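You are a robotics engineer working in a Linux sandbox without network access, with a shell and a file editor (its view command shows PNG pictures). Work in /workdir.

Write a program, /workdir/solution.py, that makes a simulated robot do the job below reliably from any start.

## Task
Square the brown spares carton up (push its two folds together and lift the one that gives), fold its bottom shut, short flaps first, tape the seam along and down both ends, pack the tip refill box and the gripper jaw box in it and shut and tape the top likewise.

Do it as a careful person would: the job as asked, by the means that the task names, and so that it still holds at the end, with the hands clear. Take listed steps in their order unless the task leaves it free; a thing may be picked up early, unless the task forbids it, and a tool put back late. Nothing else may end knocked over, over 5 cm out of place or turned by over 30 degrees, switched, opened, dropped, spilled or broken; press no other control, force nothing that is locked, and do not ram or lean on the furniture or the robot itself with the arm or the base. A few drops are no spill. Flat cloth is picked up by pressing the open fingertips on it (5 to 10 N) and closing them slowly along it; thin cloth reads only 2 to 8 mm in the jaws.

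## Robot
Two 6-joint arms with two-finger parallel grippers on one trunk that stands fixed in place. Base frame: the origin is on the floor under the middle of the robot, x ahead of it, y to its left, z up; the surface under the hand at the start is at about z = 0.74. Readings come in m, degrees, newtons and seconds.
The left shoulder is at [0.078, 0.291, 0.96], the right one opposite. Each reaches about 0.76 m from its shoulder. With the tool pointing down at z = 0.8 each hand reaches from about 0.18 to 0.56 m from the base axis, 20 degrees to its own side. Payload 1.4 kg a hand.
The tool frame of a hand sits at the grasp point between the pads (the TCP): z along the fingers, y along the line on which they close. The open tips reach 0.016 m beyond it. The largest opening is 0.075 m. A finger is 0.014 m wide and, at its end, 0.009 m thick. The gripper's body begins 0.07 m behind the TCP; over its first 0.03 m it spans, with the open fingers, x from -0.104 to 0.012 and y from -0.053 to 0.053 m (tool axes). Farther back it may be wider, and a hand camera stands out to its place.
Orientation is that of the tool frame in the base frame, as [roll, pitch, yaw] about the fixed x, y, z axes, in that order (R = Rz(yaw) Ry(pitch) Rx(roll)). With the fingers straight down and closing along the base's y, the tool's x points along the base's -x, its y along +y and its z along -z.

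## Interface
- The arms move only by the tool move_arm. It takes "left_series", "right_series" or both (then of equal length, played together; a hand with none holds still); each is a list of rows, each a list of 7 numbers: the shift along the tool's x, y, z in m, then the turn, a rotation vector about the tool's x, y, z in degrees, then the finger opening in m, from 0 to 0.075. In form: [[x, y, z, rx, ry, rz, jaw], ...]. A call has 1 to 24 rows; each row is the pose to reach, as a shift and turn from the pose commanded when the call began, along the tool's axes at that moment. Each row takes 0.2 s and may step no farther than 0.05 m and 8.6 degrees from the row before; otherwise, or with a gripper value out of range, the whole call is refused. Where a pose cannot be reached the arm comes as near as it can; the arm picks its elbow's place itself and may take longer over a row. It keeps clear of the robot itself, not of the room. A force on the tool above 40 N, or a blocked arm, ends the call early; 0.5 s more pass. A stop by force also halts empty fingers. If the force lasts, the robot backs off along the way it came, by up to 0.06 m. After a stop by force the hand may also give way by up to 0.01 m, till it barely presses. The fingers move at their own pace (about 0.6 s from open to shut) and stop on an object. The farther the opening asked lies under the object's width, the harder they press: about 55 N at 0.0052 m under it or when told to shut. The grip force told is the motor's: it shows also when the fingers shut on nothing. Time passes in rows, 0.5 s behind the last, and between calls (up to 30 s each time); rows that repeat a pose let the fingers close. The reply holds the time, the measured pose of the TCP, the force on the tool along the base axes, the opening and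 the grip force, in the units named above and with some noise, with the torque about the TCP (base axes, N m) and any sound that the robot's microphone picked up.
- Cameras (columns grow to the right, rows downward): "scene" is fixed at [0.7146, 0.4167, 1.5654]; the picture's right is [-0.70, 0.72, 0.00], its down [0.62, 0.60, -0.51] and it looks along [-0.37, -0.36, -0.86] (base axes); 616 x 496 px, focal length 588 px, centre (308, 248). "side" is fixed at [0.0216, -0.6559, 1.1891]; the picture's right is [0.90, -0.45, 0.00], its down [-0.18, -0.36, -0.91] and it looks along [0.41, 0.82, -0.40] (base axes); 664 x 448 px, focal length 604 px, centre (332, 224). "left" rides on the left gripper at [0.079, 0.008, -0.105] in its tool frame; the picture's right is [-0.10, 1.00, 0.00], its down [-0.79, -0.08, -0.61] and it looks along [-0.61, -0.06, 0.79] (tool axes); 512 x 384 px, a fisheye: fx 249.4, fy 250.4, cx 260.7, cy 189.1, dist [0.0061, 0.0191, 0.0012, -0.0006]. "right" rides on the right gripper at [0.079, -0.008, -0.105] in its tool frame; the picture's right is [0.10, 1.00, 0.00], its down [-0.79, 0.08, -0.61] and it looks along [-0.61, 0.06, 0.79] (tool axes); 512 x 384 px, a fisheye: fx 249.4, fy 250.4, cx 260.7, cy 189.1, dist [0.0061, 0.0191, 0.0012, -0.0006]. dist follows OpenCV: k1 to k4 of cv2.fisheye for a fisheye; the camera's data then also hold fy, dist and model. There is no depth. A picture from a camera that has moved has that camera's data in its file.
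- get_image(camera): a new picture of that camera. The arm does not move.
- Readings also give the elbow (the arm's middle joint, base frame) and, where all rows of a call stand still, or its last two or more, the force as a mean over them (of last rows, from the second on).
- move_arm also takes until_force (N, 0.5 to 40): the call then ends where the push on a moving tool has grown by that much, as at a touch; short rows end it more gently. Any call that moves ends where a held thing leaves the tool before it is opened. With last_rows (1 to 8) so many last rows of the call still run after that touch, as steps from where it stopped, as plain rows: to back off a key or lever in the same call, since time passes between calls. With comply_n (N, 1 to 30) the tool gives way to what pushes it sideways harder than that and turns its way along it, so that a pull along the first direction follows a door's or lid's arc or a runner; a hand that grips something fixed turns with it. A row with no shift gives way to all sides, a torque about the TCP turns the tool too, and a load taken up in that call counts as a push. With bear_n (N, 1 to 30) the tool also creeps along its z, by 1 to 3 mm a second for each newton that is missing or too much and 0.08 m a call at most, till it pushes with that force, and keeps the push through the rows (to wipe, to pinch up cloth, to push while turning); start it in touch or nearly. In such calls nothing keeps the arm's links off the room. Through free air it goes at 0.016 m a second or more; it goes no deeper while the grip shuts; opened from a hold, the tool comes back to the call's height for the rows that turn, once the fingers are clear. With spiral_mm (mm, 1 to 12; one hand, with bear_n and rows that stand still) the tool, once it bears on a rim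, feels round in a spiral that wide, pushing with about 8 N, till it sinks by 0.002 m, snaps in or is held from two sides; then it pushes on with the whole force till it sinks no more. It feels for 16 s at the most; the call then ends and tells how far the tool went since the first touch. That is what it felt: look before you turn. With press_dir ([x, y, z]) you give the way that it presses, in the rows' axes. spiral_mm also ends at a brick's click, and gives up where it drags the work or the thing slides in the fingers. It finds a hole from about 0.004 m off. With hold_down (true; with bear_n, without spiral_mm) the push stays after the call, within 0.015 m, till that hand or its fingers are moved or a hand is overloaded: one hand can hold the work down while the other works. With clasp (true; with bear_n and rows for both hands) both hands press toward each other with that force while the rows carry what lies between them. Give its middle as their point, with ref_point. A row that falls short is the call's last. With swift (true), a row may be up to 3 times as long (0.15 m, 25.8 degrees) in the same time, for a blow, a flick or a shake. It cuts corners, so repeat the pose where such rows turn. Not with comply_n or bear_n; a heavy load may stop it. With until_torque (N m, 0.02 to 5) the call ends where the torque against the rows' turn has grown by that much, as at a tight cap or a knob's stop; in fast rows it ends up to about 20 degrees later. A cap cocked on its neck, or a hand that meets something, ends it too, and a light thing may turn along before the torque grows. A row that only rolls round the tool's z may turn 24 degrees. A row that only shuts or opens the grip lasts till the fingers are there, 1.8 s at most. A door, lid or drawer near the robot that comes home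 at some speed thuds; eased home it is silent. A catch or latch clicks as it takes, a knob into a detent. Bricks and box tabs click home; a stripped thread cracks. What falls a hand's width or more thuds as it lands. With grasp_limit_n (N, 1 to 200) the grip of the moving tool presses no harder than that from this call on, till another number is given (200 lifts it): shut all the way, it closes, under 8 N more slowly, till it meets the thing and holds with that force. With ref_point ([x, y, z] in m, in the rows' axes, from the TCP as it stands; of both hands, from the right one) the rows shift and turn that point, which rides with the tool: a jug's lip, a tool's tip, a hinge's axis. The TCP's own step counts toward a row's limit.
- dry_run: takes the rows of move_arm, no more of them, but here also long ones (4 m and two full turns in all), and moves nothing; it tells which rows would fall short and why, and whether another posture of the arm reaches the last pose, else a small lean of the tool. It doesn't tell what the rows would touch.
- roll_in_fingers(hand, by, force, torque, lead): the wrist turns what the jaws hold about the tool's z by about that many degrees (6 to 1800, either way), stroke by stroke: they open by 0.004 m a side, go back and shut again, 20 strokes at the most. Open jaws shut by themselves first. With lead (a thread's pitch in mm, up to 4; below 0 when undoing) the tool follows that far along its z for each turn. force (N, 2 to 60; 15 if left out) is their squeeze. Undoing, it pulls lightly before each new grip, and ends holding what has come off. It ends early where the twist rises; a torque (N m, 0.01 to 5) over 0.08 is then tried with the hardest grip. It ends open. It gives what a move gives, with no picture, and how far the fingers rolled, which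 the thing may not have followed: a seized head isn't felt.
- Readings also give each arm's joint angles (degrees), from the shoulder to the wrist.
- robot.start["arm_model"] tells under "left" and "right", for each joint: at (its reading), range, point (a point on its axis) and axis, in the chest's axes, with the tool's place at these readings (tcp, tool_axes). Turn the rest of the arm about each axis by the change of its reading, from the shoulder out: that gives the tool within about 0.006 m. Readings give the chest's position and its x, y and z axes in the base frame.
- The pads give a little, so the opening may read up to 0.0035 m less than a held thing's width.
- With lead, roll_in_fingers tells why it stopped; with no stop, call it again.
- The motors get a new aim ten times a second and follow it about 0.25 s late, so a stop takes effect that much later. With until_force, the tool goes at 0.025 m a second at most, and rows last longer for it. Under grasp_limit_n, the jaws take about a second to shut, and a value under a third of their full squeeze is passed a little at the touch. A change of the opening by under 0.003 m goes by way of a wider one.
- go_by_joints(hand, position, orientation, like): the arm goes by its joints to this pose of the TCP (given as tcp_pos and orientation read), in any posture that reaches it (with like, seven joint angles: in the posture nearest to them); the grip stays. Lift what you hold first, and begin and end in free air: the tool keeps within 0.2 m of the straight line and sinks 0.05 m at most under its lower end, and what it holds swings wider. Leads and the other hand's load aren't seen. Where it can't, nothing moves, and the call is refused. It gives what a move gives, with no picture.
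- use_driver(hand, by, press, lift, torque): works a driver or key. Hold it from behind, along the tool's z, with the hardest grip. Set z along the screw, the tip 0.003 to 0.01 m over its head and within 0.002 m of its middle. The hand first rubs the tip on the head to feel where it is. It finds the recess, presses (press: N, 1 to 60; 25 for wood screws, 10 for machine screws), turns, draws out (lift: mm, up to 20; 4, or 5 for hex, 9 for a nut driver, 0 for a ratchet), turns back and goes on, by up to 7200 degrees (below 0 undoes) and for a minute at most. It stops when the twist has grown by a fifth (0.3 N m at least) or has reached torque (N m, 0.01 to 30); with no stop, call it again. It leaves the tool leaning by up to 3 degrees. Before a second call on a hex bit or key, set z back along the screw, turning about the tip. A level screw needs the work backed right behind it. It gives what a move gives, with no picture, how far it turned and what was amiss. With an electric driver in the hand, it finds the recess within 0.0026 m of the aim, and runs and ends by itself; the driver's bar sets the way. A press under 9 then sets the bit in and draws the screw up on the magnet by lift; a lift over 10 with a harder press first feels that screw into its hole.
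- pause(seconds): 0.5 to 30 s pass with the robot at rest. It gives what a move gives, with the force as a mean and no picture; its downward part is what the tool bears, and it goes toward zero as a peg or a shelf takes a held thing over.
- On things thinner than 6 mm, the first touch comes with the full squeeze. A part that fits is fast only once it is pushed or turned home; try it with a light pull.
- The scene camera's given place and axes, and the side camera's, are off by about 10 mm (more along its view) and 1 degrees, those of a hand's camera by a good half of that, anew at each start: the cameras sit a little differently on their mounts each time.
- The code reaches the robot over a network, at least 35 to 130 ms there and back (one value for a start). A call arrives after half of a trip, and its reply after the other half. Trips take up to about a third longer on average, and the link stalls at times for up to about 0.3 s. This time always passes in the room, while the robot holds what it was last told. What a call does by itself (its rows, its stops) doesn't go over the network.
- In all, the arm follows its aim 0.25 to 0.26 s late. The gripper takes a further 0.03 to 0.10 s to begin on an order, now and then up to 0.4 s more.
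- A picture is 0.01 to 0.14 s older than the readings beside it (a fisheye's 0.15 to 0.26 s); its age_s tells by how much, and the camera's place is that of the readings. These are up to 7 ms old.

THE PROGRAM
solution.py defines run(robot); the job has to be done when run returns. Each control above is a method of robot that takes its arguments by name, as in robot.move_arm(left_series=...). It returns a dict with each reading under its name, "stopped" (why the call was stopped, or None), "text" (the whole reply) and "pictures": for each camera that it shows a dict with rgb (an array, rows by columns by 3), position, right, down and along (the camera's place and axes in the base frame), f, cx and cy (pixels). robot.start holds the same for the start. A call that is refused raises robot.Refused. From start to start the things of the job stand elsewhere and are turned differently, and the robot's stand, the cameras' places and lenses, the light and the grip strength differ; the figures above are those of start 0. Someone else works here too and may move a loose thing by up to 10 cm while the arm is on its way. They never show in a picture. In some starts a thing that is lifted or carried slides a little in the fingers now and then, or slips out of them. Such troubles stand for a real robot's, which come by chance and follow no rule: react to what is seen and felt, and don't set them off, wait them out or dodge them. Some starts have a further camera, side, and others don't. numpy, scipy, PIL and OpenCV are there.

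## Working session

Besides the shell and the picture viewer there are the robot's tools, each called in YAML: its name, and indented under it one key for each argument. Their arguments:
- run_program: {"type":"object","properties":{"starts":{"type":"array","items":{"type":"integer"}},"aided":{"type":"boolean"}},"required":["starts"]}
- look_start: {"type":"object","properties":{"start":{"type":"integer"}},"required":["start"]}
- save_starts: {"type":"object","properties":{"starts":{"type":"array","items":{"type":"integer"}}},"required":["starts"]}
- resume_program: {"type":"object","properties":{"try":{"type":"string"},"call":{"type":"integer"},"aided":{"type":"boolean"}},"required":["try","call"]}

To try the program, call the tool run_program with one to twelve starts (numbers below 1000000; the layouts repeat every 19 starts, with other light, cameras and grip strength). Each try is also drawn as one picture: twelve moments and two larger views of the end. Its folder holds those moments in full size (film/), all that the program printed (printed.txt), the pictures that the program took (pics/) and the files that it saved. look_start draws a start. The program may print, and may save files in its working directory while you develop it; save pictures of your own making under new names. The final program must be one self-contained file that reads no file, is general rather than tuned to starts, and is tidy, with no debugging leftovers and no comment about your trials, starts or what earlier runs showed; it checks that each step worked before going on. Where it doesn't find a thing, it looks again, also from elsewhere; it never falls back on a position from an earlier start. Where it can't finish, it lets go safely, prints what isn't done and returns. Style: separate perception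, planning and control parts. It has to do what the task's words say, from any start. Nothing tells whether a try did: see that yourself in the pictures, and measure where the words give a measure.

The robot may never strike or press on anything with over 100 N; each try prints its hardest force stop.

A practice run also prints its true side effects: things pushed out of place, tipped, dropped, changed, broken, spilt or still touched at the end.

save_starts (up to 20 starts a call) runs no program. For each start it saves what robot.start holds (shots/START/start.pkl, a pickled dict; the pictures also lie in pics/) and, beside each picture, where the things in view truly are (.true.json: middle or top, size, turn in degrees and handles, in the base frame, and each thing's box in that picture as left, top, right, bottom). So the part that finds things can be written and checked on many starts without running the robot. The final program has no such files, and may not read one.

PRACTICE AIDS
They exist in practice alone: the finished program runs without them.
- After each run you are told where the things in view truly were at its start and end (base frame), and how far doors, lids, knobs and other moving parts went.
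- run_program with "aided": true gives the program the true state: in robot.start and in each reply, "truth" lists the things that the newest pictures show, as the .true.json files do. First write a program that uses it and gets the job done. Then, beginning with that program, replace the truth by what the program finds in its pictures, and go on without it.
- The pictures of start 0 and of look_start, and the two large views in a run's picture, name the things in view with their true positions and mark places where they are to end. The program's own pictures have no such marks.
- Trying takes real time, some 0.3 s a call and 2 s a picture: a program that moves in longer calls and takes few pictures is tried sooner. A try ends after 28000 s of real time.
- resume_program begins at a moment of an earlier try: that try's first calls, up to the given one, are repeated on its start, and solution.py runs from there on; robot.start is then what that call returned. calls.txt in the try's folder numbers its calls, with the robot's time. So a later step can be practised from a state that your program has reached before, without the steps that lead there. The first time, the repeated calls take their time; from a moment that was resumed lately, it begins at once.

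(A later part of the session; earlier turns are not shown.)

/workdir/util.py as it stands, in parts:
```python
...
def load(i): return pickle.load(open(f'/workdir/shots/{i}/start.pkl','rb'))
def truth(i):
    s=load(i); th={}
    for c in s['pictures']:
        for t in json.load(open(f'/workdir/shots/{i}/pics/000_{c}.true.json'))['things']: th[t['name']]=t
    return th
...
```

```bash
cd /workdir && cat src/dev3.py
```

```text
X=np.array([1.,0,0])
def flat_frame(C):
    u=unit(C.T[:3,0]*[1,1,0]); c=apply(C.T,C.side('front')[0]); c[2]=TABLE; return pose(np.c_[u,np.cross(Z,u),Z],c)
def H(A,tilt,sg,du,z,dv=0):
    s,k=np.sin(np.radians(tilt)),np.cos(np.radians(tilt))
    return A@tip(np.array([du,dv,z])-sg*(X*k+sg*Z*s)*0.009,sg*X*s-Z*k,[0,-1,0])
def setup(robot,i=1):
    d=Dev(robot); d.arm['left'].offset,d.arm['right'].offset=map(np.array,OFFSETS[i])
    if d.last['t']==0:
        for a in d.arm.values(): a.aim=a.T
    return d
def at(p,yaw,roll=0): return pose(rot(Z,yaw)@rot(X,-roll),p)
def clasp(A,g,N,rho=48,beta=30,jaw=0.05):
    r=rot(X,rho)@-Z; b=np.radians(beta)
    return [W(A@tip(-n*(0.109+g),n*np.cos(b)+r*np.sin(b),n*np.sin(b)-r*np.cos(b)),N*A[:3,:3]@n,jaw) for n in(X,-X)]
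def both(d,ws,**k): return d.go([w[0] for w in ws],[w[1] for w in ws],**k)
def yaw_of(C): return np.degrees(np.arctan2(C.T[1,0],C.T[0,0]))
Y=np.array([0,1.,0])
def stand(C):
    "frame on the carton's axis at the height of the upper long hinges"
    return at(C.T[:3,3]+Z*0.0507,yaw_of(C))
def on_short(S,n,deg,r,tilt=38,off=0.0):
    a=np.radians(deg); t=np.radians(tilt); d=Z*np.cos(a)+n*np.sin(a); o=-n*np.cos(a)+Z*np.sin(a)
    return S@tip(-n*0.105-Z*0.0039+d*r+o*(0.0039+0.005+off),n*np.sin(t)-Z*np.cos(t),-n,0.010)
def on_long(S,n,deg,r,du,lean,side,off=0.0):
    "n: inward direction; hand leans out along the seam by side and across it by lean"
    a=np.radians(deg); d=Z*np.cos(a)+n*np.sin(a); o=-n*np.cos(a)+Z*np.sin(a); k=np.sign(du)
    return S@tip(X*du-n*0.07+d*r+o*(0.0039+0.006+off),-Z+n*np.tan(np.radians(lean))-k*X*np.tan(np.radians(side)),k*X,0.010)
def gun_on(S,du,dz,lean):
    "S: frame on top of the carton; the gun leads toward -u"
    return S@gun_up([du,0,dz],lean,90)
def slant(p,out,tilt,ext=0.010):
    "finger end at p, hand leaning toward out by tilt, camera outermost"
    out=unit(out); t=np.radians(tilt); return tip(p,-out*np.sin(t)-Z*np.cos(t),out,ext)
def long_point(S,n,deg,r,du=0,off=0):
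    a=np.radians(deg); return apply(S,X*du-n*0.07+(Z*np.cos(a)+n*np.sin(a))*r+(Z*np.sin(a)-n*np.cos(a))*(0.0039+0.006+off))
def hold_both(S,deg,du=-0.05,r=0.047,tilt=48,off=0):
    a=np.radians(deg); v=0.07-r*np.sin(a)+0.008*np.cos(a)
    return slant(apply(S,[du,0,r*np.cos(a)+0.009*np.sin(a)+off]),-S[:3,0],tilt),2*v-0.009
def turn_to(d,S,S1,depth=0.025,N=5):
    def P(S,g,N,dz=0):
        return [W(slant(apply(S,[k*(0.109+0.006+g),0,dz-depth]),unit([-0.1,-k,0])+0.35*k*S[:3,0],50),-k*N*S[:3,0],0) for k in(-1,1)]
    d.go(*P(S,0.03,0,0.06),joints=True); d.go(*P(S,0.02,0)); d.go(*P(S,0,0),speed=0.04); d.go(*P(S,0,N),speed=0.04)
    both(d,[P(between(S,S1,f),0,N) for f in np.linspace(0,1,5)[1:]],speed=0.07,turn=3); d.go(*P(S1,0,0),speed=0.04); both(d,[P(S1,0.03,0),P(S1,0.03,0,0.08)],speed=0.1)
def flap_push(S,n,deg,N): a=np.radians(deg); return N*(S[:3,:3]@(n*np.cos(a)-Z*np.sin(a)))
import os
MOCK=os.getcwd()=='/tmp/mock'
_see=see
def see(d,tag='',cam='scene',expect=None):
    if not MOCK: return _see(d,tag,cam)
    if expect is not None: d.mem['C']=(expect,90.,d.mem['C'][2])
    return Carton(*d.mem['C']) if 'C' in d.mem else _see(d,tag,cam)
def true_gun(d,g):
    t=tr(d.last).get('blue tape gun'); G=d.arm['right'].T@inv(g)
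    if t is None or MOCK: return G
    a=G[:3,:3]@[-0.03,0.09,0]; b=np.array(t['handles'][0])-t['centre']; R=Rot.align_vectors([unit(b)],[unit(a)])[0].as_matrix()@G[:3,:3]
    return pose(R,np.array(t['centre'])-R@[0.031,0.147,0])
def gshow(d,g,C,tag=''):
    S=shift(stand(C),0.0039*Z); out=[]
    for G in(true_gun(d,g),d.arm['right'].T@inv(g)):
        A=inv(S)@G; out.append(f"{np.round(1000*A[:3,3]).astype(int)} lean{np.degrees(np.arctan2(-A[0,1],A[2,1])):.0f} side{np.degrees(np.arcsin(A[1,1])):.0f}")
    print(tag,'gun',*out,'F',np.round(d.arm['right'].force@S[:3,:3],1))
def long_flaps(d,C,expect=None):
    L,R=d.arm['left'],d.arm['right']; S=stand(C); u,v=S[:3,0],S[:3,1]
    left=lambda p,jaw,F=(0,0,0):W(slant(apply(S,p),-u,50),F,jaw)
    front=lambda a,N,off=0,r=0.052:W(slant(long_point(S,Y,a,r,-0.055,off),-v,57),flap_push(S,Y,a,N),0)
    cos=lambda a:np.cos(np.radians(a))
    travel(d,obst(d),left([-0.06,0.058,0.10],0.065),W(shift(front(0,0,0.04).T,0.02*Z),jaw=0))
    d.go(left([-0.06,0.058,0.09],0.065),front(0,0,0.02)); d.go(left([-0.06,0.058,0.003],0.065),speed=0.08); d.settle(*HANDS); d.go(left([-0.06,0.0475,0.003],0.053),front(0,0,0.0),speed=0.04)
    T=L.aim; a=(0,15,30,45,60,75,88)
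    d.go([W(T,-v*6*cos(b)) for b in a],[front(b,6) for b in a],speed=0.04)
    d.pause(4); d.go([W(T,-v*3*cos(b)) for b in (70,50)]+[T],[front(70,3),front(50,0),front(45,0,0.02)],speed=0.06)
    d.go([left([-0.06,0.055,0.003],0.065),left([-0.06,0.055,0.095],0.065)]); C=see(d,'one','side'); S=stand(C); u,v=S[:3,0],S[:3,1]
    back=lambda a,N,off=0,r=0.052:W(slant(long_point(S,-Y,a,r,-0.03,off+0.004*cos(a)),-u+0.9*v,50),flap_push(S,-Y,a,N),0)
    brace=lambda g,N:W(slant(apply(S,[-0.03,-0.08-g,-0.012]),-v,57),N*v)
    d.go([back(0,0,0.02,0.1),back(0,0,0.015)],[brace(0.04,0),brace(0.015,0)]); d.settle(*HANDS); d.go(back(0,0),brace(0,0),speed=0.04)
    d.go([back(b,6) for b in a],[brace(0,6*cos(b)) for b in a],speed=0.04)
    d.pause(4); d.go([back(70,3),back(50,0),back(45,0,0.03)],[brace(0,1),brace(0,0),brace(0.04,0)],speed=0.06)
    d.go(right=[shift(R.aim,[0,-0.08,0.05]),slant([0.33,-0.27,1.0],-Y,10)]); C=see(d,'two','side'); S=stand(C)
    T,j=hold_both(S,50,-0.06,tilt=25,off=0.03); d.go(W(T,jaw=j)); d.settle('left')
    d.go([W(T,-15*Z*np.sin(np.radians(a))*(a>50),j) for a in(50,60,70,80,90) for T,j in[hold_both(S,a,-0.06,tilt=25)]],speed=0.04); d.show('left'); return see(d,'held')
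def fetch_gun(d,G):
    R=d.arm['right']; g=gun_grasp(12,0.19); d.mem['G']=G
    travel(d,obst(d),right=W(shift(G@g,0.06*Z),jaw=0.05)); d.go(right=G@g,speed=0.08); d.settle('right')
    d.go(right=W(jaw=0.0),rows=5); R.load=(4.3,apply(inv(g),[0.035,0.125,0])); d.go(right=shift(G@g,[0.0,0,0.08])); R.held=np.c_[apply(inv(g),GUN[:,:3]),GUN[:,3]]; return g
def tape(d,C,g):
    L,R=d.arm['left'],d.arm['right']; S=shift(stand(C),0.0039*Z); u,v=S[:3,0],S[:3,1]
    def U(du,dz,lean,F=(0,0,0)): return W(gun_on(S,du,dz,lean)@g,S[:3,:3]@F,at=inv(g)[:3,3])
    def look(tag,cam='side'): C=see(d,tag,cam); gshow(d,g,C); return C
    travel(d,obst(d,False),right=U(0.16,0.03,-15)); d.go(right=U(0.16,0.02,-15),speed=0.04); C=look('ready','scene'); d.pic('left')
    g=inv(true_gun(d,g))@R.T; d.mem['g']=g; print(g[:3].round(4).tolist())
    d.go(right=[U(0.15,-0.02,-15),U(0.145,-0.05,-15)],speed=0.06)
    d.go(right=[U(0.1215,-0.05,-15),U(0.1215,-0.05,-15,[-5.5,0,0])],speed=0.04,hold=3); look('pressed','left')
    d.go(right=U(0.1215,-0.012,-15,[-5.5,0,1]),speed=0.03); look('up','left')
    d.go(right=[U(0.1215,-0.008,-15,[-2,0,1]),U(0.1215,0.02,-15,[0,0,1]),U(0.10,0.02,-15),U(0.098,0.0125,-15,[-1,0,-8])],speed=0.04); look('top','left')
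    d.go(right=U(0.03,0.0125,-10,[-1.5,0,-8]),speed=0.04); look('mid','left')
    hold=lambda du,dv,dz,N=0:W(tip(apply(S,[du,dv,0.008+dz]),-Z-0.6*v+0.2*u,rot(Z,-30)@-u,0.012),-N*Z,0)
    d.go(W(L.aim),speed=0.04); d.go([shift(L.aim,0.03*Z-0.01*u),shift(L.aim,0.08*v+0.03*Z-0.03*u)]); d.go(hold(-0.04,0.09,0.025),joints=True)
    K=47
    d.go(right=[U(-0.04,0.0125,18,[-1.5,0,-8]),U(-0.09,0.0125,K,[-1.5,0,-8])],speed=0.04); look('-90','scene')
    d.go([hold(0.01,0.04,0.015),hold(0.01,0.02,0)],speed=0.08); d.go(hold(0.01,0.02,0,15),speed=0.04); d.show('left')
    d.go(right=[U(-0.105,0.0125,K,[-1.5,0,-7]),U(-0.108,0.0125,K,[-1,0,-1])],speed=0.04); look('end')
    d.go(right=[U(-0.13,0.01,K,[-1,0,0]),U(-0.132,-0.014,K)],speed=0.04); look('round')
    d.go(right=[U(-0.1215,-0.014,K),U(-0.1215,-0.014,K,[5.5,0,0])],speed=0.04,hold=2); look('wall')
    d.go(right=U(-0.1215,-0.052,K,[5.5,0,-1]),speed=0.03); look('down')
    for lean in(38,30,20):
        d.go(right=U(-0.1215,-0.052,lean,[4,0,0]),speed=0.04); snap='snap' in d.log[-1]['text']; look(lean)
        if snap: break
    d.go(right=[U(-0.1215,-0.052,lean),U(-0.14,-0.048,lean)],speed=0.04); look('off')
    return g
def pinch_turn(d,S,S1):
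    P=lambda S,dz,jaw:W(slant(apply(S,[-0.04,0.072,0.048+dz]),-S[:3,0],35),jaw=jaw)
    travel(d,obst(d),P(S,0.05,0.05),slant([0.3,-0.25,1.02],-Y,30)); d.go(P(S,0,0.05),speed=0.08); d.settle('left'); d.go(P(S,0,0),rows=5); d.show('left')
    d.go([P(between(S,S1,f),0,0) for f in np.linspace(0,1,6)[1:]],speed=0.08,turn=4); d.settle('left'); d.go(P(S1,0,0.05),rows=4); d.go(P(S1,0.05,0.05))
def obst(d,gun=True):
    B=list(carton_boxes(Carton(*d.mem['C'])).values())+[(pose(rot(Y,35),[0.72,0.11,0.87]),np.array([0.004,0.21,0.16]))]
    if gun: B+=gun_boxes(d.mem['G'])
    return B if d.mem.get('packed') else B+[(pose(rot(Z,y),p),np.array([0.068,0.026,0.021])) for p,y in(([0.516,0.347,0.761],1),([0.578,-0.242,0.758],-132))]
def gun_back(d,g):
    L,R=d.arm['left'],d.arm['right']; G=d.mem['G']; R.held=np.c_[apply(inv(g),GUN[:,:3]),GUN[:,3]]
    d.go(W(L.aim),speed=0.04); d.go(shift(L.aim,[-0.01,0.01,0.02])); travel(d,obst(d,False),slant([0.3,0.3,1.0],Y,10))
    travel(d,obst(d,False),right=shift(G@g,0.08*Z)); d.go(right=shift(G@g,0.015*Z),speed=0.08); d.settle('right'); d.go(right=G@g,speed=0.03); R.load=(0,np.zeros(3)); R.held=None; d.go(right=G@g); d.show('right')
    d.go(right=W(jaw=0.05),rows=4); d.go(right=shift(G@g,0.12*Z)); d.pic('scene'); gstate(d.last)
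def carry(d,C,S1,walls,N=5):
    S=stand(C); ax,half=(0,0.109) if walls=='short' else (1,0.074)
    def one(S,side,g,N,dz,az,rl):
        n=S[:3,ax]*np.sign(S[1,ax])*side
        return W(slant(S[:3,3]+n*(half+0.007+g)+Z*(dz-0.018),rot(Z,az)@n,48)@pose(rot(Z,rl)),-N*n,0)
    space=Space(carton_boxes(C).values()); pick={}
    for h,side in zip(HANDS,(1,-1)):
        a=d.arm[h]
        def score(c):
            q=a.kin.ik(one(S,side,0,0,0,*c).T,[-20*side,20,100,40,90,0],20)[0]; m=2500*space.gaps(spheres(a.kin,q,0,False)[:-6]).min()
            for F in(S,S1):
                q,e=a.kin.ik(one(F,side,0.02,0,0.02,*c).T,q,20); m=min(m,a.kin.margin(q)-1000*e,q[2]-35)
            return m
        pick[side]=max(((az,rl) for az in(-50,-35,-20,0,20,35,50) for rl in(-135,-90,-45,45,90,135,180)),key=score); print(h,pick[side],round(score(pick[side])))
    P=lambda S,g,N,dz=0:[one(S,side,g,N,dz,*pick[side]) for side in(1,-1)]
    travel(d,obst(d),*P(S,0.025,0,0.02)); d.go(*P(S,0.02,0)); d.settle(*HANDS); d.go(*P(S,0,0),speed=0.04); d.go(*P(S,0,N),speed=0.04)
    both(d,[P(between(S,S1,f),0,N,0.012) for f in np.linspace(0,1,4)]+[P(S1,0,N,-0.002)],speed=0.07,turn=3); d.go(*P(S1,0,0),speed=0.04); both(d,[P(S1,0.02,0),P(S1,0.025,0,0.02)],speed=0.1)
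    return see(d,'carried',expect=shift(S1,-0.0507*Z)@pose(rot(X,-90)))
def hug(A,half,g,N,rho,beta,side,jaw):
    r=rot(X,rho)@-Z; b=np.radians(beta); n=side*X
    return W(A@tip(-n*(half+g),n*np.cos(b)+r*np.sin(b),n*np.sin(b)-r*np.cos(b)),N*A[:3,:3]@n,jaw)
def roll(d,C,goal,near=0.01,N=6):
    boxes=carton_boxes(C).values(); V=np.array([apply(T,np.array([x,y,0])*h) for T,h in boxes for x in(-1,1) for y in(-1,1)])
    A=at(np.mean([T[:3,3] for T,h in boxes],0),yaw_of(C))@pose(p=[0,-near,0]); V=apply(inv(A),V); low=lambda a:TABLE+0.002-(V@rot(X,-a).T)[:,2].min()
    B=at(goal,-90)@pose(p=[0,-apply(inv(A),C.T[:3,3])[2],0])
    def P(f,a,up,g,N):
        F=between(A,B,f); F[2,3]=low(a)+up; F=F@pose(rot(X,52-a)); return [W(F@slant(-s*X*(0.116+g),-s*X,48)@pose(rot(Z,-135*s)),s*N*F[:3,0],0) for s in(1,-1)]
    travel(d,obst(d),*P(0,0,0.02,0.04,0)); d.go(*P(0,0,0,0.02,0)); d.settle(*HANDS); d.go(*P(0,0,0,0.0,0),speed=0.04); d.go(*P(0,0,0,0.0,N),speed=0.04); d.show(); see(d,'clasped',None)
    both(d,[P(a/90,a,0.022,0,N) for a in(0,15,30,45)],speed=0.08,turn=4); see(d,'half','side')
    both(d,[P(a/90,a,0.022,0,N) for a in(60,75,90)],speed=0.08,turn=4); see(d,'up',None); both(d,[P(1,90,-0.002,0,N)],speed=0.04); d.show(); see(d,'down',None)
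    d.go(*P(1,90,0,0,0),speed=0.04); d.go(*P(1,90,0,0.03,0),speed=0.08)
    E=B@pose(rot(X,-90))@inv(A)@C.T; E[2,3]+=low(90)-B[2,3]; return see(d,'released','side',expect=E)
def splay(d,C):
    S=stand(C)
    def P(deg,N=0,dz=0,off=0):
        a=np.radians(deg); return [W(S@tip(-s*X*(0.105+0.055*np.sin(a)-(0.009+off)*np.cos(a))+Z*(0.055*np.cos(a)+0.004*np.sin(a)-0.004+dz),-Z,-Y,0.012),N*S[:3,:3]@(-s*X*np.cos(a)-Z*np.sin(a)),0) for s in(1,-1)]
    travel(d,obst(d),*P(0,0,0.05,0.012)); d.go(*P(0,0,0,0.012)); d.settle(*HANDS)
    for a in(10,25,40,55):
        d.go(*P(a,3),speed=0.04); see(d,a,None)
    d.show(); d.pause(4); both(d,[P(25),P(0),P(0,0,0.06)],speed=0.06); return see(d,'splayed','side')
def pack(d,C,h,name,size,du,dv,tilt):
    a=d.arm[h]; s=1 if h=='left' else -1; t=tr(d.last).get(name) or tr(d.robot.start)[name]; S=stand(C); S[2,3]=TABLE+0.0085
    B=at(t['centre'],t['yaw']); opts=[]
    for flip in(0,180):
        for pitch in(0,10,20):
            off=(0.003-0.0017*pitch)+s*du
            g=pose(rot(Y,pitch)@np.diag([1.,-1,-1]),[off,0,size[2]/2-0.002]); F=B@pose(rot(Z,flip)); q,m=a.kin.solve(shift(F@g,0.06*Z),a.q); opts.append((min(m,q[2]-35,25)-pitch*0.3,pitch,F,g))
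    m,pitch,F,g=max(opts,key=lambda o:o[0]); print(h,m,pitch)
    travel(d,obst(d),**{h:W(shift(F@g,0.05*Z),jaw=0.075)}); d.settle(h); d.go(**{h:F@g},speed=0.06); d.settle(h); d.go(**{h:W(jaw=0.0)},rows=5); d.show(h)
    d.go(**{h:shift(F@g,0.08*Z)}); d.pause(1); d.show(h); a.load=(1.0,np.zeros(3))
    a.held=np.array([(*apply(inv(g),[x,0,0]),0.03) for x in np.linspace(-0.05,0.05,4)])
    def put(v,dz,tl):
        R=rot(X,-tl); E=S@pose(R@rot(Z,180*(s>0)),[du,v,size[2]/2*np.cos(np.radians(tl))+size[1]/2*abs(np.sin(np.radians(tl)))+dz]); return E@g
    travel(d,obst(d)[:-2],**{h:put(0.3*dv,0.19,0)}); d.settle(h); see(d,'over','side'); d.pic(h)
    d.go(**{h:put(0.4*dv,0.12,tilt*0.3)},speed=0.06); d.settle(h); d.go(**{h:put(0.75*dv,0.05,tilt)},speed=0.05); d.show(h); see(d,'in',None)
    d.go(**{h:put(dv,0.002,tilt)},speed=0.04); d.show(h); see(d,'down',h); a.load=(0,np.zeros(3)); a.held=None
    d.go(**{h:W(jaw=size[1]+0.006)},rows=4); d.go(**{h:[put(0.75*dv,0.03,tilt),put(0.2*dv,0.10,0),put(0,0.17,0)]},speed=0.06); d.pic(h)
    travel(d,obst(d),**{h:slant([0.3,0.3*s,1.0],Y*s,10)}); C=see(d,'packed'); t=tr(d.last).get(name)
    if t: print(apply(inv(stand(C)),t['centre']),t['yaw']-yaw_of(C),t['tilt'])
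    return C
def short_flaps(d,C,limits=(165,165),start=0):
    S=stand(C)
    def P(deg,N=0,off=0):
        out=[]
        for n,top in zip((X,-X),limits):
            a=min(deg,top); out.append(W(on_short(S,n,a,0.058-0.006*a/150,np.interp(a,(-30,0,90,150),(60,55,40,20)),off),flap_push(S,n,a,N),jaw=0))
        return out
    travel(d,obst(d),*P(start,0,0.03)); d.settle(*HANDS); d.go(*P(start),speed=0.05)
    both(d,[P(a,2) for a in range(start+15,150,15)]+[P(150,2),P(160,3),P(165,5)],speed=0.05); d.show(); see(d,'over','side'); d.pause(5)
    both(d,[P(a) for a in(120,90,70)]+[P(70,0,0.03)],speed=0.08); return see(d,'rest')
```

```bash
cd /workdir && for f in exp9_pop.py exp10.py exp11.py exp24.py exp25.py exp26.py exp27.py exp28.py exp29.py exp30.py mk.sh mock.py sh.py util.py; do echo "## $f"; cat $f; done
```

```text
## exp9_pop.py
RESUME='021_start1'
def drag(d):
    C=see(d,'start',None); A=flat_frame(C); B=pose(rot(Z,-90),[0.34,0.13,TABLE])
    both=lambda A,z,N:(W(H(A,15,1,-0.03,z),-N*Z,0),W(H(A,15,-1,0.17,z),-N*Z,0))
    d.go(*both(A,0.1,0)); d.go(*both(A,0.03,0)); d.go(*both(A,0.012,0),speed=0.05); d.go(*both(A,0.012,6),speed=0.05); d.show()
    d.go(*both(B,0.012,6),speed=0.05); d.show(); d.go(*both(B,0.06,0))
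def run(robot):
    d=setup(robot); L,R=d.arm['left'],d.arm['right']
    C=see(d,'dragged'); A=flat_frame(C); u=A[:3,0]
    l=lambda du,z,t=13:H(A,t,1,du,z); r=lambda du,z,t=29:H(A,t,-1,du,z)
    d.go([l(-0.118,0.06),l(-0.118,0.02)],[r(0.258,0.06),r(0.258,0.02)])
    d.go(W(l(-0.115,0.004),-3*Z),W(r(0.255,0.009),-3*Z),speed=0.04)
    zl=(L.T-l(0,0))[2,3]; zr=(R.T-r(0,0))[2,3]; print('touch',zl.round(4),zr.round(4))
    where=lambda:((L.T-l(0,0))[:3,3]@u,(R.T-r(0,0))[:3,3]@u)
    d.go(W(l(-0.105,zl),-2*Z+7*u),W(r(0.245,zr),-2*Z-7*u),speed=0.02)
    ul,ur=where(); print('meet',ul.round(4),ur.round(4),(R.T-r(0,0))[2,3].round(4),true_carton(d.last).wall)
    for N,z in((7,0.03),(10,0.03),(13,0.03),(16,0.03),(20,0.03),(24,0.03)):
        d.go(W(l(ul,zl),N*u-(2+N*z/0.35)*Z),W(r(ur-z*z/0.7,zr+z),-N*u+(N*z/0.35+0.5 if z else -1)*Z),speed=0.04)
        a,b=where(); C=true_carton(d.last); print(N,z,round(b-a,4),C.wall,C.T[2,0].round(2))
        if b-a<0.335: break
    d.show(); C=see(d,'popped')
    if C.wall<10: return
    def arc(deg,slide,tl,Fl,Fr,out=0):
        t=np.radians(deg); return W(l(ul+slide-out,zl+out,tl),Fl),W(r(ur-0.14*(1-np.cos(t))+slide,zr-0.005+0.14*np.sin(t)),Fr)
    d.go(*arc(45,0,20,3*u-2*Z,-3*u),speed=0.06); see(d,'45',None)
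    d.go(*arc(65,0.04,35,3*u-2*Z,-3*u-Z),speed=0.06); see(d,'65',None)
    d.go(*arc(85,0.08,40,2*u-2*Z,-2*u-3*Z),speed=0.06); d.show(); see(d,'85','side')
    d.go(*arc(85,0.08,40,0*Z,-2*u-4*Z,0.0),speed=0.06); d.go(left=l(ul-0.04,0.08,40)); see(d,'alone',None)
    for deg in(100,115,130,138,115,90):
        d.go(right=arc(deg,0.08,40,0*Z,-1*u-3*Z)[1],speed=0.05); d.show('right'); see(d,deg,None)
    d.go(right=shift(R.aim,0.03*u+0.04*Z),speed=0.04); see(d,'free','side'); d.pause(5); see(d,'5s')
## exp10.py
RESUME='022_start1'
def run(robot):
    d=setup(robot); L,R=d.arm['left'],d.arm['right']
    C=see(d,'popped',None); A=flat_frame(C); u=A[:3,0]
    l=lambda du,z,t=13:H(A,t,1,du,z); r=lambda du,z,t=29:H(A,t,-1,du,z)
    ul=(L.T-l(0,0))[:3,3]@u; zl=(L.T-l(0,0))[2,3]; print(ul,zl,(R.T-r(0,0))[:3,3]@A[:3,:3])
    def arc(deg,tl,Fl,Fr,out=0):
        t=np.radians(deg); return W(l(ul-out,zl+out,tl),Fl),W(r(0.105+0.14*np.cos(t),0.003+0.14*np.sin(t)),Fr)
    d.go(*arc(45,15,3*u-2*Z,-5*u),speed=0.06); see(d,'45',None)
    d.go(*arc(65,25,2*u-2*Z,-3*u-Z),speed=0.06); see(d,'65',None)
    d.go(*arc(85,38,2*u-2*Z,-2*u-3*Z),speed=0.06); d.show(); see(d,'85','side')
    d.go(right=arc(88,40,0*Z,-2*u-5*Z)[1],speed=0.06); d.go(left=[l(ul-0.02,0.02,38),l(ul-0.12,0.08,38)]); see(d,'alone',None)
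    for deg in(100,115,130,138,115,90):
        d.go(right=arc(deg,40,0*Z,-1*u-4*Z)[1],speed=0.05); d.show('right'); see(d,deg,None)
    d.go(right=shift(R.aim,0.03*u+0.04*Z),speed=0.04); see(d,'free','side'); d.pause(5); see(d,'5s')
## exp11.py
RESUME='023_start1'
def run(robot):
    d=setup(robot); L,R=d.arm['left'],d.arm['right']
    C=see(d,'lying',None); A=at(C.T[:3,3],yaw_of(C))
    d.go(right=shift(R.aim,[0,-0.06,0.02]))
    d.go(*clasp(shift(A,0.07*Z),0.07,0)); d.go(*clasp(A,0.03,0)); d.settle(*HANDS); d.go(*clasp(A,0.005,0),speed=0.03); d.go(*clasp(A,0.005,6),speed=0.03); d.show(); see(d,'clasped','side')
    def carry(path): both(d,[clasp(B,0.005,6) for B in path],speed=0.07,turn=4); d.show()
    carry([shift(A,0.03*Z)]); see(d,'lifted')
    carry([at([0.36,0.08,0.885],-90,15),at([0.35,0.02,0.905],-90,45)]); see(d,'half','side')
    carry([at([0.35,0,0.90],-90,70),at([0.35,0,0.885],-90,90)]); see(d,'up')
    B=at([0.35,0,0.86],-90,90); carry([B]); see(d,'down')
    d.go(*clasp(B,0.005,0),speed=0.03); d.go(*clasp(B,0.04,0),speed=0.05); see(d,'released'); d.pause(5); see(d,'5s','side')
## exp24.py
RESUME='027_start1'
def run(robot):
    d=setup(robot); L,R=d.arm['left'],d.arm['right']
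    C=see(d,'stand',None); S=stand(C)
    pinch_turn(d,S,at([0.385,0.0,S[2,3]],-25)); C=see(d,'turned',expect=at([0.385,0.0,0.861],-25,90))
    C=long_flaps(d,C)
    g=fetch_gun(d,pose(p=np.array([0.38,-0.329,0.769])+[-0.031,-0.147,0]))
    tape(d,C,g)
## exp25.py
RESUME='027_start1'
def run(robot):
    d=setup(robot); L,R=d.arm['left'],d.arm['right']
    C=see(d,'stand',None); S=stand(C)
    pinch_turn(d,S,at([0.42,-0.025,S[2,3]],-34)); C=see(d,'turned',expect=at([0.42,-0.025,0.861],-30,90))
    C=long_flaps(d,C)
    g=fetch_gun(d,pose(p=np.array([0.38,-0.329,0.769])+[-0.031,-0.147,0]))
    tape(d,C,g)
## exp26.py
RESUME='039_start1'
def run(robot):
    d=setup(robot); L,R=d.arm['left'],d.arm['right']
    gun_back(d,d.mem['g']); C=see(d,'now',None); z=stand(C)[2,3]
    C=carry(d,C,at([0.38,0,z],-62),'long'); C=carry(d,C,at([0.39,0,z],-90),'short')
    C=roll(d,C,[0.39,0,0]); C=roll(d,C,[0.36,0,0],0.002); d.pic('scene')
## exp27.py
RESUME='042_start1'
def run(robot):
    d=setup(robot); L,R=d.arm['left'],d.arm['right']; C=see(d,'now',None)
    C=roll(d,C,[0.40,0,0]); C=roll(d,C,[0.36,0,0],0.02); d.pic('scene')
    travel(d,obst(d),slant([0.3,0.3,1.0],Y,10),slant([0.3,-0.3,1.0],-Y,10))
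## exp28.py
RESUME='043_start1'
def run(robot):
    d=setup(robot); L,R=d.arm['left'],d.arm['right']; C=see(d,'now',None)
    C=splay(d,C); d.pause(5); see(d,'5s',None)
    travel(d,obst(d),slant([0.3,0.3,1.0],Y,10),slant([0.3,-0.3,1.0],-Y,10))
## exp29.py
RESUME='044_start1'
def run(robot):
    d=setup(robot); L,R=d.arm['left'],d.arm['right']; C=see(d,'now')
    C=pack(d,C,'right','gripper jaw box',(0.125,0.05,0.036),-0.015,0.038,-15)
    C=pack(d,C,'left','tip refill box',(0.135,0.052,0.042),-0.025,-0.026,10)
## exp30.py
RESUME='045_start1'
def run(robot):
    d=setup(robot); L,R=d.arm['left'],d.arm['right']; d.mem['packed']=True; C=see(d,'now',None)
    C=short_flaps(d,C,(140,165),-26); S=stand(C)
    if MOCK: d.mem['C'][2].update({('top','left'):90,('top','right'):90})
    pinch_turn(d,S,at([0.42,-0.025,S[2,3]],-34)); C=see(d,'turned',expect=at([0.42,-0.025,0.7946],-32,-90))
    C=long_flaps(d,C)
    if MOCK: d.mem['C'][2].update({('top','front'):90,('top','back'):90})
    g=fetch_gun(d,pose(rot(Z,0),np.array([0.347,-0.421,0.769])+[-0.031,-0.147,0])); g=tape(d,C,g); gun_back(d,g); d.pic('side')
## mk.sh
#!/bin/bash
cd /workdir; cat src/kin.py src/vis.py src/ctl.py src/model.py src/body.py src/plan.py src/dev2.py src/dev3.py "$@" > solution.py
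## mock.py
import sys,os,runpy,copy; sys.path.insert(0,'/workdir/src')
from kin import *; from util import *
exec(open('/workdir/src/vis.py').read()+open('/workdir/src/body.py').read())
class Mock:
    class Refused(Exception): pass
    def __init__(s,i):
        s.start=load(i); s.start['truth']=list(truth(i).values())
        if len(sys.argv)>2:
            L=pickle.load(open(f'/workdir/runs/{sys.argv[2]}/log.pkl','rb')); e=[e for e in L if len(sys.argv)<4 or e['t']<=float(sys.argv[3])+0.05][-1]; s.start.update({k:v for k,v in e.items() if k not in('arms','mem','cmd')})
        s.cur=dict(s.start); s.n=0
        s.k={h:Kin(s.start['arm_model'][h],np.array(s.start['chest position'])) for h in('left','right')}
        s.cmd={h:pose(from_rpy(s.start[h+'_orientation']),s.start[h+'_tcp_pos']) for h in s.k}
        if len(sys.argv)>2: s.cmd={h:e['arms'][h]['cmd'] for h in s.k}
    def move_arm(s,**kw):
        s.cur=dict(s.cur,pictures={}); s.n+=1
        track={h:[(np.array(s.cur[h+'_joint angles'])[J],s.cur[h+'_grip_width'])] for h in s.k}
        for h in s.k:
            rows=kw.get(h+'_series')
            if not rows: continue
            q=np.array(s.cur[h+'_joint angles'])[J]; P=np.eye(4); worst=0
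            for r in rows:
                D=pose(Rot.from_rotvec(r[3:6],degrees=True).as_matrix(),r[:3]); E=inv(P)@D; P=D
                if np.linalg.norm(E[:3,3])>0.05 or np.degrees(np.linalg.norm(rotvec(E[:3,:3])))>8.6: print('MOCK row too long',s.n)
                q,e=s.k[h].ik(s.cmd[h]@D,q); worst=max(worst,e); track[h].append((q,r[6]))
            lowest=s.k[h].margin(q)
            if worst>2e-3: print('MOCK unreachable',s.n,h,round(worst,3),q.round())
            s.cmd[h]=T=s.cmd[h]@D
            s.cur.update({h+'_tcp_pos':list(T[:3,3]),h+'_orientation':list(rpy(T[:3,:3])),h+'_joint angles':list(np.insert(q,2,0)),h+'_grip_width':r[6]})
        SS=[[spheres(s.k[h],*track[h][min(i,len(track[h])-1)]) for h in s.k] for i in range(1,max(map(len,track.values())))]
        g=[to_arm(*p) for p in SS]
        if min(g)<0.008: print('MOCK arms',s.n,'row',np.argmin(g),'of',len(g),round(min(g),3))
        g=[to_box(np.vstack([a[:-6],b[:-6]]),pose(p=[0.0,0,0.83]),np.array([0.14,0.5,0.04])).min() for a,b in SS]
        if min(g)<0.008: print('MOCK plate',s.n,round(min(g),3))
        s.cur['t']+=0.5+0.2*len(rows or kw['left_series']); return s.cur
    def get_image(s,camera): return dict(s.cur,pictures={camera:s.start['pictures'][camera]})
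    def go_by_joints(s,hand,position,orientation,like): s.cmd[hand]=pose(from_rpy(orientation),position); return s.cur
    def pause(s,seconds): return s.cur
os.makedirs('/tmp/mock',exist_ok=True); os.chdir('/tmp/mock')
m=Mock(int(sys.argv[1])); runpy.run_path('/workdir/solution.py')['run'](m); print('mock ok',m.n,m.cur['t'])
## sh.py
import sys,glob
from util import *
d=sorted(glob.glob('runs/*'))[-1] if len(sys.argv)<2 or sys.argv[1]=='-' else glob.glob('runs/'+sys.argv[1]+'*')[0]
f=sorted(glob.glob(d+'/[0-9][0-9]_*.png'))
if len(sys.argv)>2: f=[f[int(i)] for i in sys.argv[2].split(',')]
print(d,len(f))
ims=[]
for p in f:
    im=Image.open(p).convert('RGB'); im=im.resize((512,int(512*im.height/im.width)),Image.LANCZOS); ImageDraw.Draw(im).text((5,5),p.split('/')[-1],fill='red'); ims.append(im)
sheet(ims,'tmp/a.png',2 if len(f) in(2,4) else min(3,len(f)) if len(f)<10 else 4)
## util.py
import pickle,json,numpy as np,cv2
from PIL import Image, ImageDraw
def load(i): return pickle.load(open(f'/workdir/shots/{i}/start.pkl','rb'))
def truth(i):
    s=load(i); th={}
    for c in s['pictures']:
        for t in json.load(open(f'/workdir/shots/{i}/pics/000_{c}.true.json'))['things']: th[t['name']]=t
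    return th
def sheet(ims,path,cols=3,size=None):
    ims=[Image.open(i).convert('RGB') if isinstance(i,str) else (Image.fromarray(i) if isinstance(i,np.ndarray) else i) for i in ims]
    if size: ims=[i.resize(size,Image.LANCZOS) for i in ims]
    w=max(i.width for i in ims);h=max(i.height for i in ims)
    W=Image.new('RGB',(w*cols,h*((len(ims)+cols-1)//cols)))
    for k,i in enumerate(ims): W.paste(i,((k%cols)*w,(k//cols)*h))
    W.save(path)
```

View /workdir/shots/1/pics/000_scene.png

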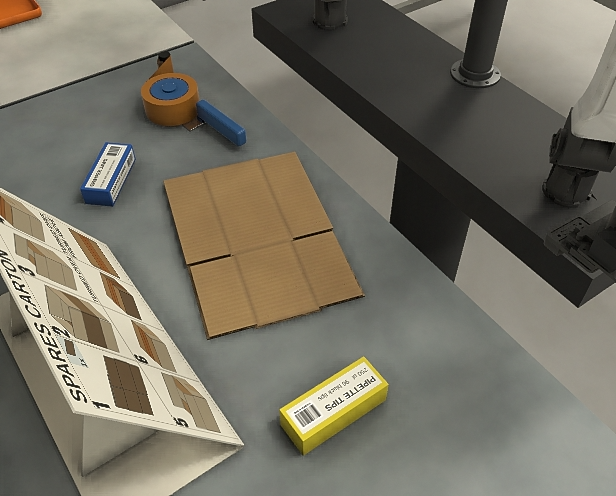

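```bash
cd /workdir && cat cal.py; echo ----; cat tmp/cal4.py; echo ---; cat tmp/cal5.py; echo ---; cat exp3.py; cat tmp/env.py; python3 -c "
from util import *
t=truth(1)
for k,v in t.items(): print(k,{a:b for a,b in v.items() if a!='name'})
s=load(1); print(s.keys()); print({k:v for k,v in s['pictures']['scene'].items() if k!='rgb'})"
```

```text
import sys,glob; sys.path[:0]=['src','.']
from kin import *; from util import *
exec(open('src/vis.py').read())
from scipy.optimize import least_squares
np.set_printoptions(precision=1,suppress=True,linewidth=150)
def outline():
    V=0.1215;Vs=0.1135; segs=[]
    zt=lambda u:0.0124 if u>0.035 else 0.0075+(u+0.105)*0.035
    for sg in(1,-1):
        segs+=[((0.04,sg*V,0.0124),(0.24,sg*V,0.0124),(0,sg,0)),((-0.1,sg*V,0.004),(0.03,sg*V,0.004),(0,sg,0)),
          ((-0.102,sg*0.055,0.0075),(-0.102,sg*0.11,0.0075),(-1,0,0)),((0.242,sg*0.055,0.0124),(0.242,sg*0.118,0.0124),(1,0,0))]
    segs+=[((-0.105,-0.047,0.0075),(-0.105,0.047,0.0075),(-1,0,0)),((0.245,-0.047,0.0124),(0.245,0.047,0.0124),(1,0,0))]
    P=[];N=[]
    for a,b,n in segs:
        a=np.array(a);b=np.array(b)
        for f in np.linspace(0,1,int(np.linalg.norm(b-a)/0.006)): P.append(a+(b-a)*f);N.append(n)
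    return np.array(P),np.array(N,float)
def fit(cam,C,draw=None):
    P,N=outline(); P=apply(C,P); N=N@C[:3,:3].T; Tg=np.cross(N,[0,0,1])
    im=cv2.GaussianBlur(cam.rgb.astype(np.float32),(0,0),0.7); br=im[...,0]-im[...,2]; gray=im.mean(2); T=cam.T.copy()
    H,W=br.shape
    for w in(25,25,14,8,4,3,3):
        p=cam.project(P,T); t=cam.project(P+Tg*1e-3,T)-p; n=np.c_[-t[:,1],t[:,0]]; n/=np.linalg.norm(n,axis=1)[:,None]
        n*=np.sign(((cam.project(P+N*1e-3,T)-p)*n).sum(1))[:,None]
        s=np.arange(-w-3,w+3.1,0.25); pts=p[:,None]+n[:,None]*s[None,:,None]; v=sample(br,pts); g=v[:,:-8]-v[:,8:]; k=g[:,8:-8].argmax(1)+8; i=np.arange(len(P))
        e=pts[i,k+4]; ok=(g[i,k]>14)&(e[:,0]>4)&(e[:,0]<W-4)&(e[:,1]>4)&(e[:,1]<H-4)&(sample(br,e+4*n)<25)&(sample(gray,e+4*n)>62)
        r=least_squares(lambda x:np.r_[((cam.project(P[ok],T@twist(x))-e[ok])*n[ok]).sum(1),x*3],np.zeros(6),loss='cauchy',f_scale=max(0.5,w/6)); T=T@twist(r.x)
    cov=np.linalg.inv(r.jac.T@r.jac)
    return T,ok.sum(),np.median(abs(r.fun)),np.sqrt(np.diag(cov))
out={}
for st in(1,12):
    t=truth(st); c=np.array(t['brown spares carton']['centre']); d=np.array(t['brown spares carton right wall']['centre'])-c
    C=pose(rot([0,0,1],np.degrees(np.arctan2(d[1],d[0]))),[c[0],c[1],0.74]); out[st]=[]
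    for f in sorted(glob.glob(f'runs/009_start{st}/[0-9]*t.pkl')):
        D=pickle.load(open(f,'rb')); h=f.split('_')[-1][:-4]; cam=Cam(D['pic']); T,n,res,sd=fit(cam,C)
        M=pose(from_rpy(D['last'][h+'_orientation']),D['last'][h+'_tcp_pos']); X=inv(M)@cam.T; Mt=T@inv(X)
        q=np.array(D['last'][h+'_joint angles'])[J]; out[st].append((h,q,M,Mt,X,n,res,sd))
        if st==1 and int(f.split('/')[-1][:2])%2==0: print(h[0],n,round(res,2),'sd',round(np.degrees(sd[3:].max()),1),'dp',1000*(Mt-M)[:3,3],'dr tool',np.degrees(rotvec(M[:3,:3].T@Mt[:3,:3])),q.round())
pickle.dump(out,open('tmp/cal.pkl','wb'))
----
import sys,glob; sys.path[:0]=['src','.']
from kin import *; from util import *
exec(open('src/vis.py').read())
from scipy.optimize import least_squares
np.set_printoptions(precision=1,suppress=True,linewidth=150)
def outline():
    V=0.1215;Vs=0.1135; segs=[]
    zt=lambda u:0.0124 if u>0.035 else 0.0075+(u+0.105)*0.035
    for sg in(1,-1):
        segs+=[((0.04,sg*V,0.0124),(0.24,sg*V,0.0124),(0,sg,0)),((-0.1,sg*V,0.004),(0.03,sg*V,0.004),(0,sg,0)),
          ((-0.102,sg*0.055,0.0075),(-0.102,sg*0.11,0.0075),(-1,0,0)),((0.242,sg*0.055,0.0124),(0.242,sg*0.118,0.0124),(1,0,0))]
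    segs+=[((-0.105,-0.047,0.0075),(-0.105,0.047,0.0075),(-1,0,0)),((0.245,-0.047,0.0124),(0.245,0.047,0.0124),(1,0,0))]
    P=[];N=[]
    for a,b,n in segs:
        a=np.array(a);b=np.array(b)
        for f in np.linspace(0,1,int(np.linalg.norm(b-a)/0.006)): P.append(a+(b-a)*f);N.append(n)
    return np.array(P),np.array(N,float)
def fit(cam,C,draw=None):
    P,N=outline(); P=apply(C,P); N=N@C[:3,:3].T; Tg=np.cross(N,[0,0,1])
    im=cv2.GaussianBlur(cam.rgb.astype(np.float32),(0,0),0.7); br=im[...,0]-im[...,2]; gray=im.mean(2); T=cam.T.copy()
    H,W=br.shape
    for w in(25,25,14,8,4,3,3):
        p=cam.project(P,T); t=cam.project(P+Tg*1e-3,T)-p; n=np.c_[-t[:,1],t[:,0]]; n/=np.linalg.norm(n,axis=1)[:,None]
        n*=np.sign(((cam.project(P+N*1e-3,T)-p)*n).sum(1))[:,None]
        s=np.arange(-w-3,w+3.1,0.25); pts=p[:,None]+n[:,None]*s[None,:,None]; v=sample(br,pts); g=v[:,:-8]-v[:,8:]; k=g[:,8:-8].argmax(1)+8; i=np.arange(len(P))
        e=pts[i,k+4]; ok=(g[i,k]>14)&(e[:,0]>4)&(e[:,0]<W-4)&(e[:,1]>4)&(e[:,1]<H-4)&(sample(br,e+4*n)<25)&(sample(gray,e+4*n)>62)
        r=least_squares(lambda x:np.r_[((cam.project(P[ok],T@twist(x))-e[ok])*n[ok]).sum(1),x*3],np.zeros(6),loss='cauchy',f_scale=max(0.5,w/6)); T=T@twist(r.x)
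    cov=np.linalg.inv(r.jac.T@r.jac)
    return T,ok.sum(),np.median(abs(r.fun)),np.sqrt(np.diag(cov))
out={}
for st in(1,12):
    t=truth(st); c=np.array(t['brown spares carton']['centre']); d=np.array(t['brown spares carton right wall']['centre'])-c
    C=pose(rot([0,0,1],np.degrees(np.arctan2(d[1],d[0]))),[c[0],c[1],0.74]); out[st]=[]
    for f in sorted(glob.glob(f'runs/017_start{st}/[0-9]*t.pkl')):
        D=pickle.load(open(f,'rb')); h=f.split('_')[-1][:-4]; cam=Cam(D['pic']); T,n,res,sd=fit(cam,C)
        M=pose(from_rpy(D['last'][h+'_orientation']),D['last'][h+'_tcp_pos']); X=inv(M)@cam.T; Mt=T@inv(X)
        q=np.array(D['last'][h+'_joint angles'])[J]; out[st].append((h,q,M,Mt,X,n,res,sd,D['arms'][h],T))
        
pickle.dump(out,open('tmp/cal17.pkl','wb'))
---
exec(open('/workdir/tmp/env.py').read())
from scipy.optimize import least_squares
np.set_printoptions(precision=1,suppress=True,linewidth=200)
out=pickle.load(open('tmp/cal17.pkl','rb'))
def grav(k,q):
    T,P,A=k.chain(q); ms=[(1,(P[1]+P[2])/2,1.4),(2,(P[2]+P[3])/2,1.0),(3,P[4],0.45),(4,P[5],0.4),(5,apply(T,[-0.044,0,-0.1]),0.7)]
    return np.array([sum(np.cross(p-P[j],[0,0,-9.81*m])@A[j] for i,p,m in ms if i>=j) for j in range(6)])
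for st in out:
    for h in K:
        D=[o for o in out[st] if o[0]==h and o[5]>70 and o[6]<0.35 and np.degrees(o[7][3:].max())<0.8]; k=K[h]
        G=np.array([grav(k,o[1]) for o in D]); S=np.array([np.clip(o[8]['way'],-1,1) for o in D]); Q=np.array([o[1] for o in D])
        F={'dir':S,'flex':G,'sgn':np.tanh(G/0.1),'scale':(Q-Q.mean(0))/50}
        for name in([],['dir'],['dir','flex'],['dir','sgn'],['dir','scale'],['dir','base'],['dir','scale','base','flex']):
            fs=[F[n] for n in name if n in F]
            def res(x,raw=False):
                r=[]
                for i,o in enumerate(D):
                    dq=x[:6]+sum(x[18+6*j:24+6*j]*f[i] for j,f in enumerate(fs))
                    Tm=twist(np.r_[x[12:15]/1000,np.radians(x[15:18])]*('base' in name))@o[2]@inv(k.fk(o[1]))@k.fk(o[1]+dq)@twist(np.r_[x[6:9]/1000,np.radians(x[9:12])])
                    E=inv(Tm)@o[3]; far=np.array([0,0,0.12,1]); 
                    r.append(np.r_[1000*((E@far)[:3]-far[:3]),np.degrees(rotvec(E[:3,:3]))*2] if not raw else np.r_[1000*E[:3,3],np.degrees(rotvec(E[:3,:3]))])
                return np.array(r) if raw else np.r_[np.concatenate(r),x[:6]/3,x[6:9]/8,x[9:12]/1,x[12:15]/8,x[15:]/2]
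            x=least_squares(res,np.zeros(18+6*len(fs))).x
            print(st,h[0],len(D),'+'.join(name),'rms',np.sqrt((res(x,True)**2).mean(0)),'off',x[:6],'cam',x[6:12],x[12:18] if 'base' in name else '',*x[18:].reshape(-1,6))
---
def run(robot):
    d=Dev(robot); t=tr(robot.start); c=np.array(t['c']['centre'])-[0,0.07,0]; rng=np.random.default_rng(2)
    park={'left':down(0.2,0.45,1.0,yaw=45),'right':down(0.2,-0.45,1.0,yaw=-45)}
    d.go(left=park['left'],right=park['right'])
    for h,sg in(('left',1),('right',-1)):
        n=0; a=d.arm[h]
        while n<36:
            T=down(rng.uniform(0.25,0.48),c[1]+sg*rng.uniform(-0.1,0.25),rng.uniform(0.83,1.05),yaw=-sg*rng.uniform(-60,120),pitch=rng.uniform(-25,45),roll=-sg*rng.uniform(-25,45))
            cam=(T@[0.079,0,-0.105,1])[:3]; al=T[:3,:3]@[-0.61,0,0.79]; r=unit(c-cam); rt=T[:3,:3].T@r
            if r@al<0.85 or rt[2]<0.85 or (T@[-0.11,0,-0.09,1])[0]>0.57 or (T@[0.09,0,-0.1,1])[0]>0.57 or np.linalg.norm(c-cam)>0.38: continue
            q=a.q_aim; ok=True
            for f in(0.25,0.5,0.75,1):
                q,e=a.kin.ik(between(a.aim,T,f),q); ok=ok and e<1e-3 and a.kin.margin(q)>8
            if not ok: continue
            d.go(**{h:T},speed=0.22,turn=8,hold=1); d.pic(h); n+=1
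        d.go(**{h:[shift(a.aim,[0,0,0.05]),park[h]]})
    d.pic('scene','side')
import sys,pickle,glob; sys.path.insert(0,'/workdir'); sys.path.insert(0,'/workdir/src')
exec(''.join(open('/workdir/src/'+f).read() for f in('kin.py','vis.py','ctl.py','model.py','body.py','plan.py','dev2.py','dev3.py')))
from util import load,truth,sheet
S0=load(0); K={h:Kin(S0['arm_model'][h],np.array(S0['chest position'])) for h in HANDS}
Q0={h:np.array(S0[h+'_joint angles'])[J] for h in HANDS}
def best(h,T,q0=None):
    out=[]
    for q in([] if q0 is None else [q0])+[Q0[h],np.r_[Q0[h][:5],80],np.r_[Q0[h][:5],-80]]:
        q,e=K[h].ik(T,q)
        if e<1e-3: return q,K[h].margin(q)
        out.append((e,q))
    e,q=min(out,key=lambda o:o[0]); return q,-e*300
def clear(h,T,jaw,C,q0=None):
    q,m=best(h,T,q0); S=spheres(K[h],q,jaw,False); dd={k:to_box(S,*b).min() for k,b in carton_boxes(C).items()}; k=min(dd,key=dd.get)
    return q,m,spheres(K[h],q,jaw),f"m{m:.0f} {1000*dd[k]:.0f}{k[0][0]}{k[1][0]}"
def draw(items,C=None,path='/workdir/tmp/a.png',boxes=()):
    "items: list of (list of sphere sets, carton)"
    from PIL import ImageDraw
    ims=[]
    for Ss,C in items:
      for a,b,sa in((1,0,-1),(0,2,1),(1,2,-1)):
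        im=Image.new('RGB',(420,360),'white'); d=ImageDraw.Draw(im); o={0:0.33,1:0,2:1.02}
        px=lambda p:(210+sa*(p[a]-o[a])*560,180-(p[b]-o[b])*560)
        for T,half in list(carton_boxes(C).values())+list(boxes):
            V=apply(T,[[x*half[0],y*half[1],0] for x,y in((1,1),(1,-1),(-1,-1),(-1,1))]); d.polygon([px(p) for p in V],outline='brown')
        for S,c in zip(Ss,('red','blue','green')):
            for s in S: x,y=px(s); r=s[3]*560; d.ellipse([x-r,y-r,x+r,y+r],outline=c)
        ims.append(im)
    sheet(ims,path,3 if len(items)<3 else 6)
brown spares carton {'centre': [0.455, 0.088, 0.742], 'size': [0.21, 0.101, 0.004], 'yaw': -106.0, 'tilt': 0, 'foot_top_z': [0.74, 0.743], 'box': [247, 328, 310, 344]}
tip refill box {'centre': [0.516, 0.347, 0.761], 'size': [0.135, 0.052, 0.042], 'yaw': 1.0, 'tilt': 0, 'foot_top_z': [0.74, 0.782], 'box': [138, 340, 268, 405]}
brown spares carton inside {'top': [0.412, 0.1, 0.813], 'size': [0.198, 0.128], 'yaw': -106.0}
gripper jaw box {'centre': [0.578, -0.242, 0.758], 'size': [0.125, 0.05, 0.036], 'yaw': -132.0, 'tilt': 0, 'foot_top_z': [0.74, 0.776], 'box': [267, 230, 332, 261]}
blue tape gun {'centre': [0.38, -0.329, 0.769], 'size': [0.307, 0.125, 0.058], 'yaw': -82.0, 'tilt': 0, 'foot_top_z': [0.74, 0.798], 'handles': [[0.35, -0.239, 0.769]], 'box': [371, 213, 424, 262]}
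brown spares carton right wall {'centre': [0.407, -0.081, 0.744], 'moves': 'turns', 'axis': [-0.96, 0.27, 0.0], 'pivot': [0.426, -0.013, 0.743], 'now': 2.0, 'shut_open': [90.0, 0.0]}
brown spares carton right bottom flap {'centre': [0.328, -0.058, 0.744], 'handles': [[0.308, -0.029, 0.743]], 'moves': 'turns', 'axis': [0.27, 0.96, -0.03], 'pivot': [0.362, -0.068, 0.744], 'now': -0.0, 'shut_open': [90.0, 0.0], 'box': [414, 281, 441, 304]}
brown spares carton right top flap {'centre': [0.486, -0.103, 0.744], 'handles': [[0.513, -0.111, 0.744]], 'moves': 'turns', 'axis': [-0.27, -0.96, 0.03], 'pivot': [0.452, -0.094, 0.744], 'now': -0.0, 'shut_open': [90.0, 0.0]}
brown spares carton back wall {'centre': [0.417, -0.047, 0.751], 'moves': 'turns', 'axis': [-0.96, 0.27, 0.0], 'pivot': [0.388, -0.148, 0.749], 'now': 178.0, 'shut_open': [90.0, 0.0], 'box': [300, 262, 410, 305]}
brown spares carton back bottom flap {'centre': [0.334, -0.023, 0.751], 'handles': [[0.298, -0.049, 0.751]], 'moves': 'turns', 'axis': [-0.27, -0.96, 0.0], 'pivot': [0.368, -0.033, 0.751], 'now': 0.0, 'shut_open': [90.0, 0.0], 'box': [358, 270, 446, 313]}
brown spares carton left bottom flap {'centre': [0.385, 0.144, 0.748], 'handles': [[0.353, 0.13, 0.749]], 'moves': 'turns', 'axis': [-0.27, -0.96, 0.03], 'pivot': [0.419, 0.134, 0.748], 'now': 0.0, 'shut_open': [90.0, 0.0], 'box': [307, 305, 396, 350]}
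dict_keys(['stopped', 'text', 't', 'left_tcp_pos', 'left_orientation', 'left_ft_force', 'left_moment', 'left_grip_width', 'left_finger_force', 'left_joint angles', 'left_elbow', 'right_tcp_pos', 'right_orientation', 'right_ft_force', 'right_moment', 'right_grip_width', 'right_finger_force', 'right_joint angles', 'right_elbow', 'chest position', 'chest axes', 'pictures', 'arm_model'])
{'position': array([0.7737, 0.6472, 1.5123]), 'right': array([-0.8244,  0.566 ,  0.    ]), 'down': array([ 0.4215,  0.6139, -0.6674]), 'along': array([-0.3777, -0.5502, -0.7447]), 'f': 645.8, 'cx': 308.0, 'cy': 248.0, 'age_s': 0.022}
```

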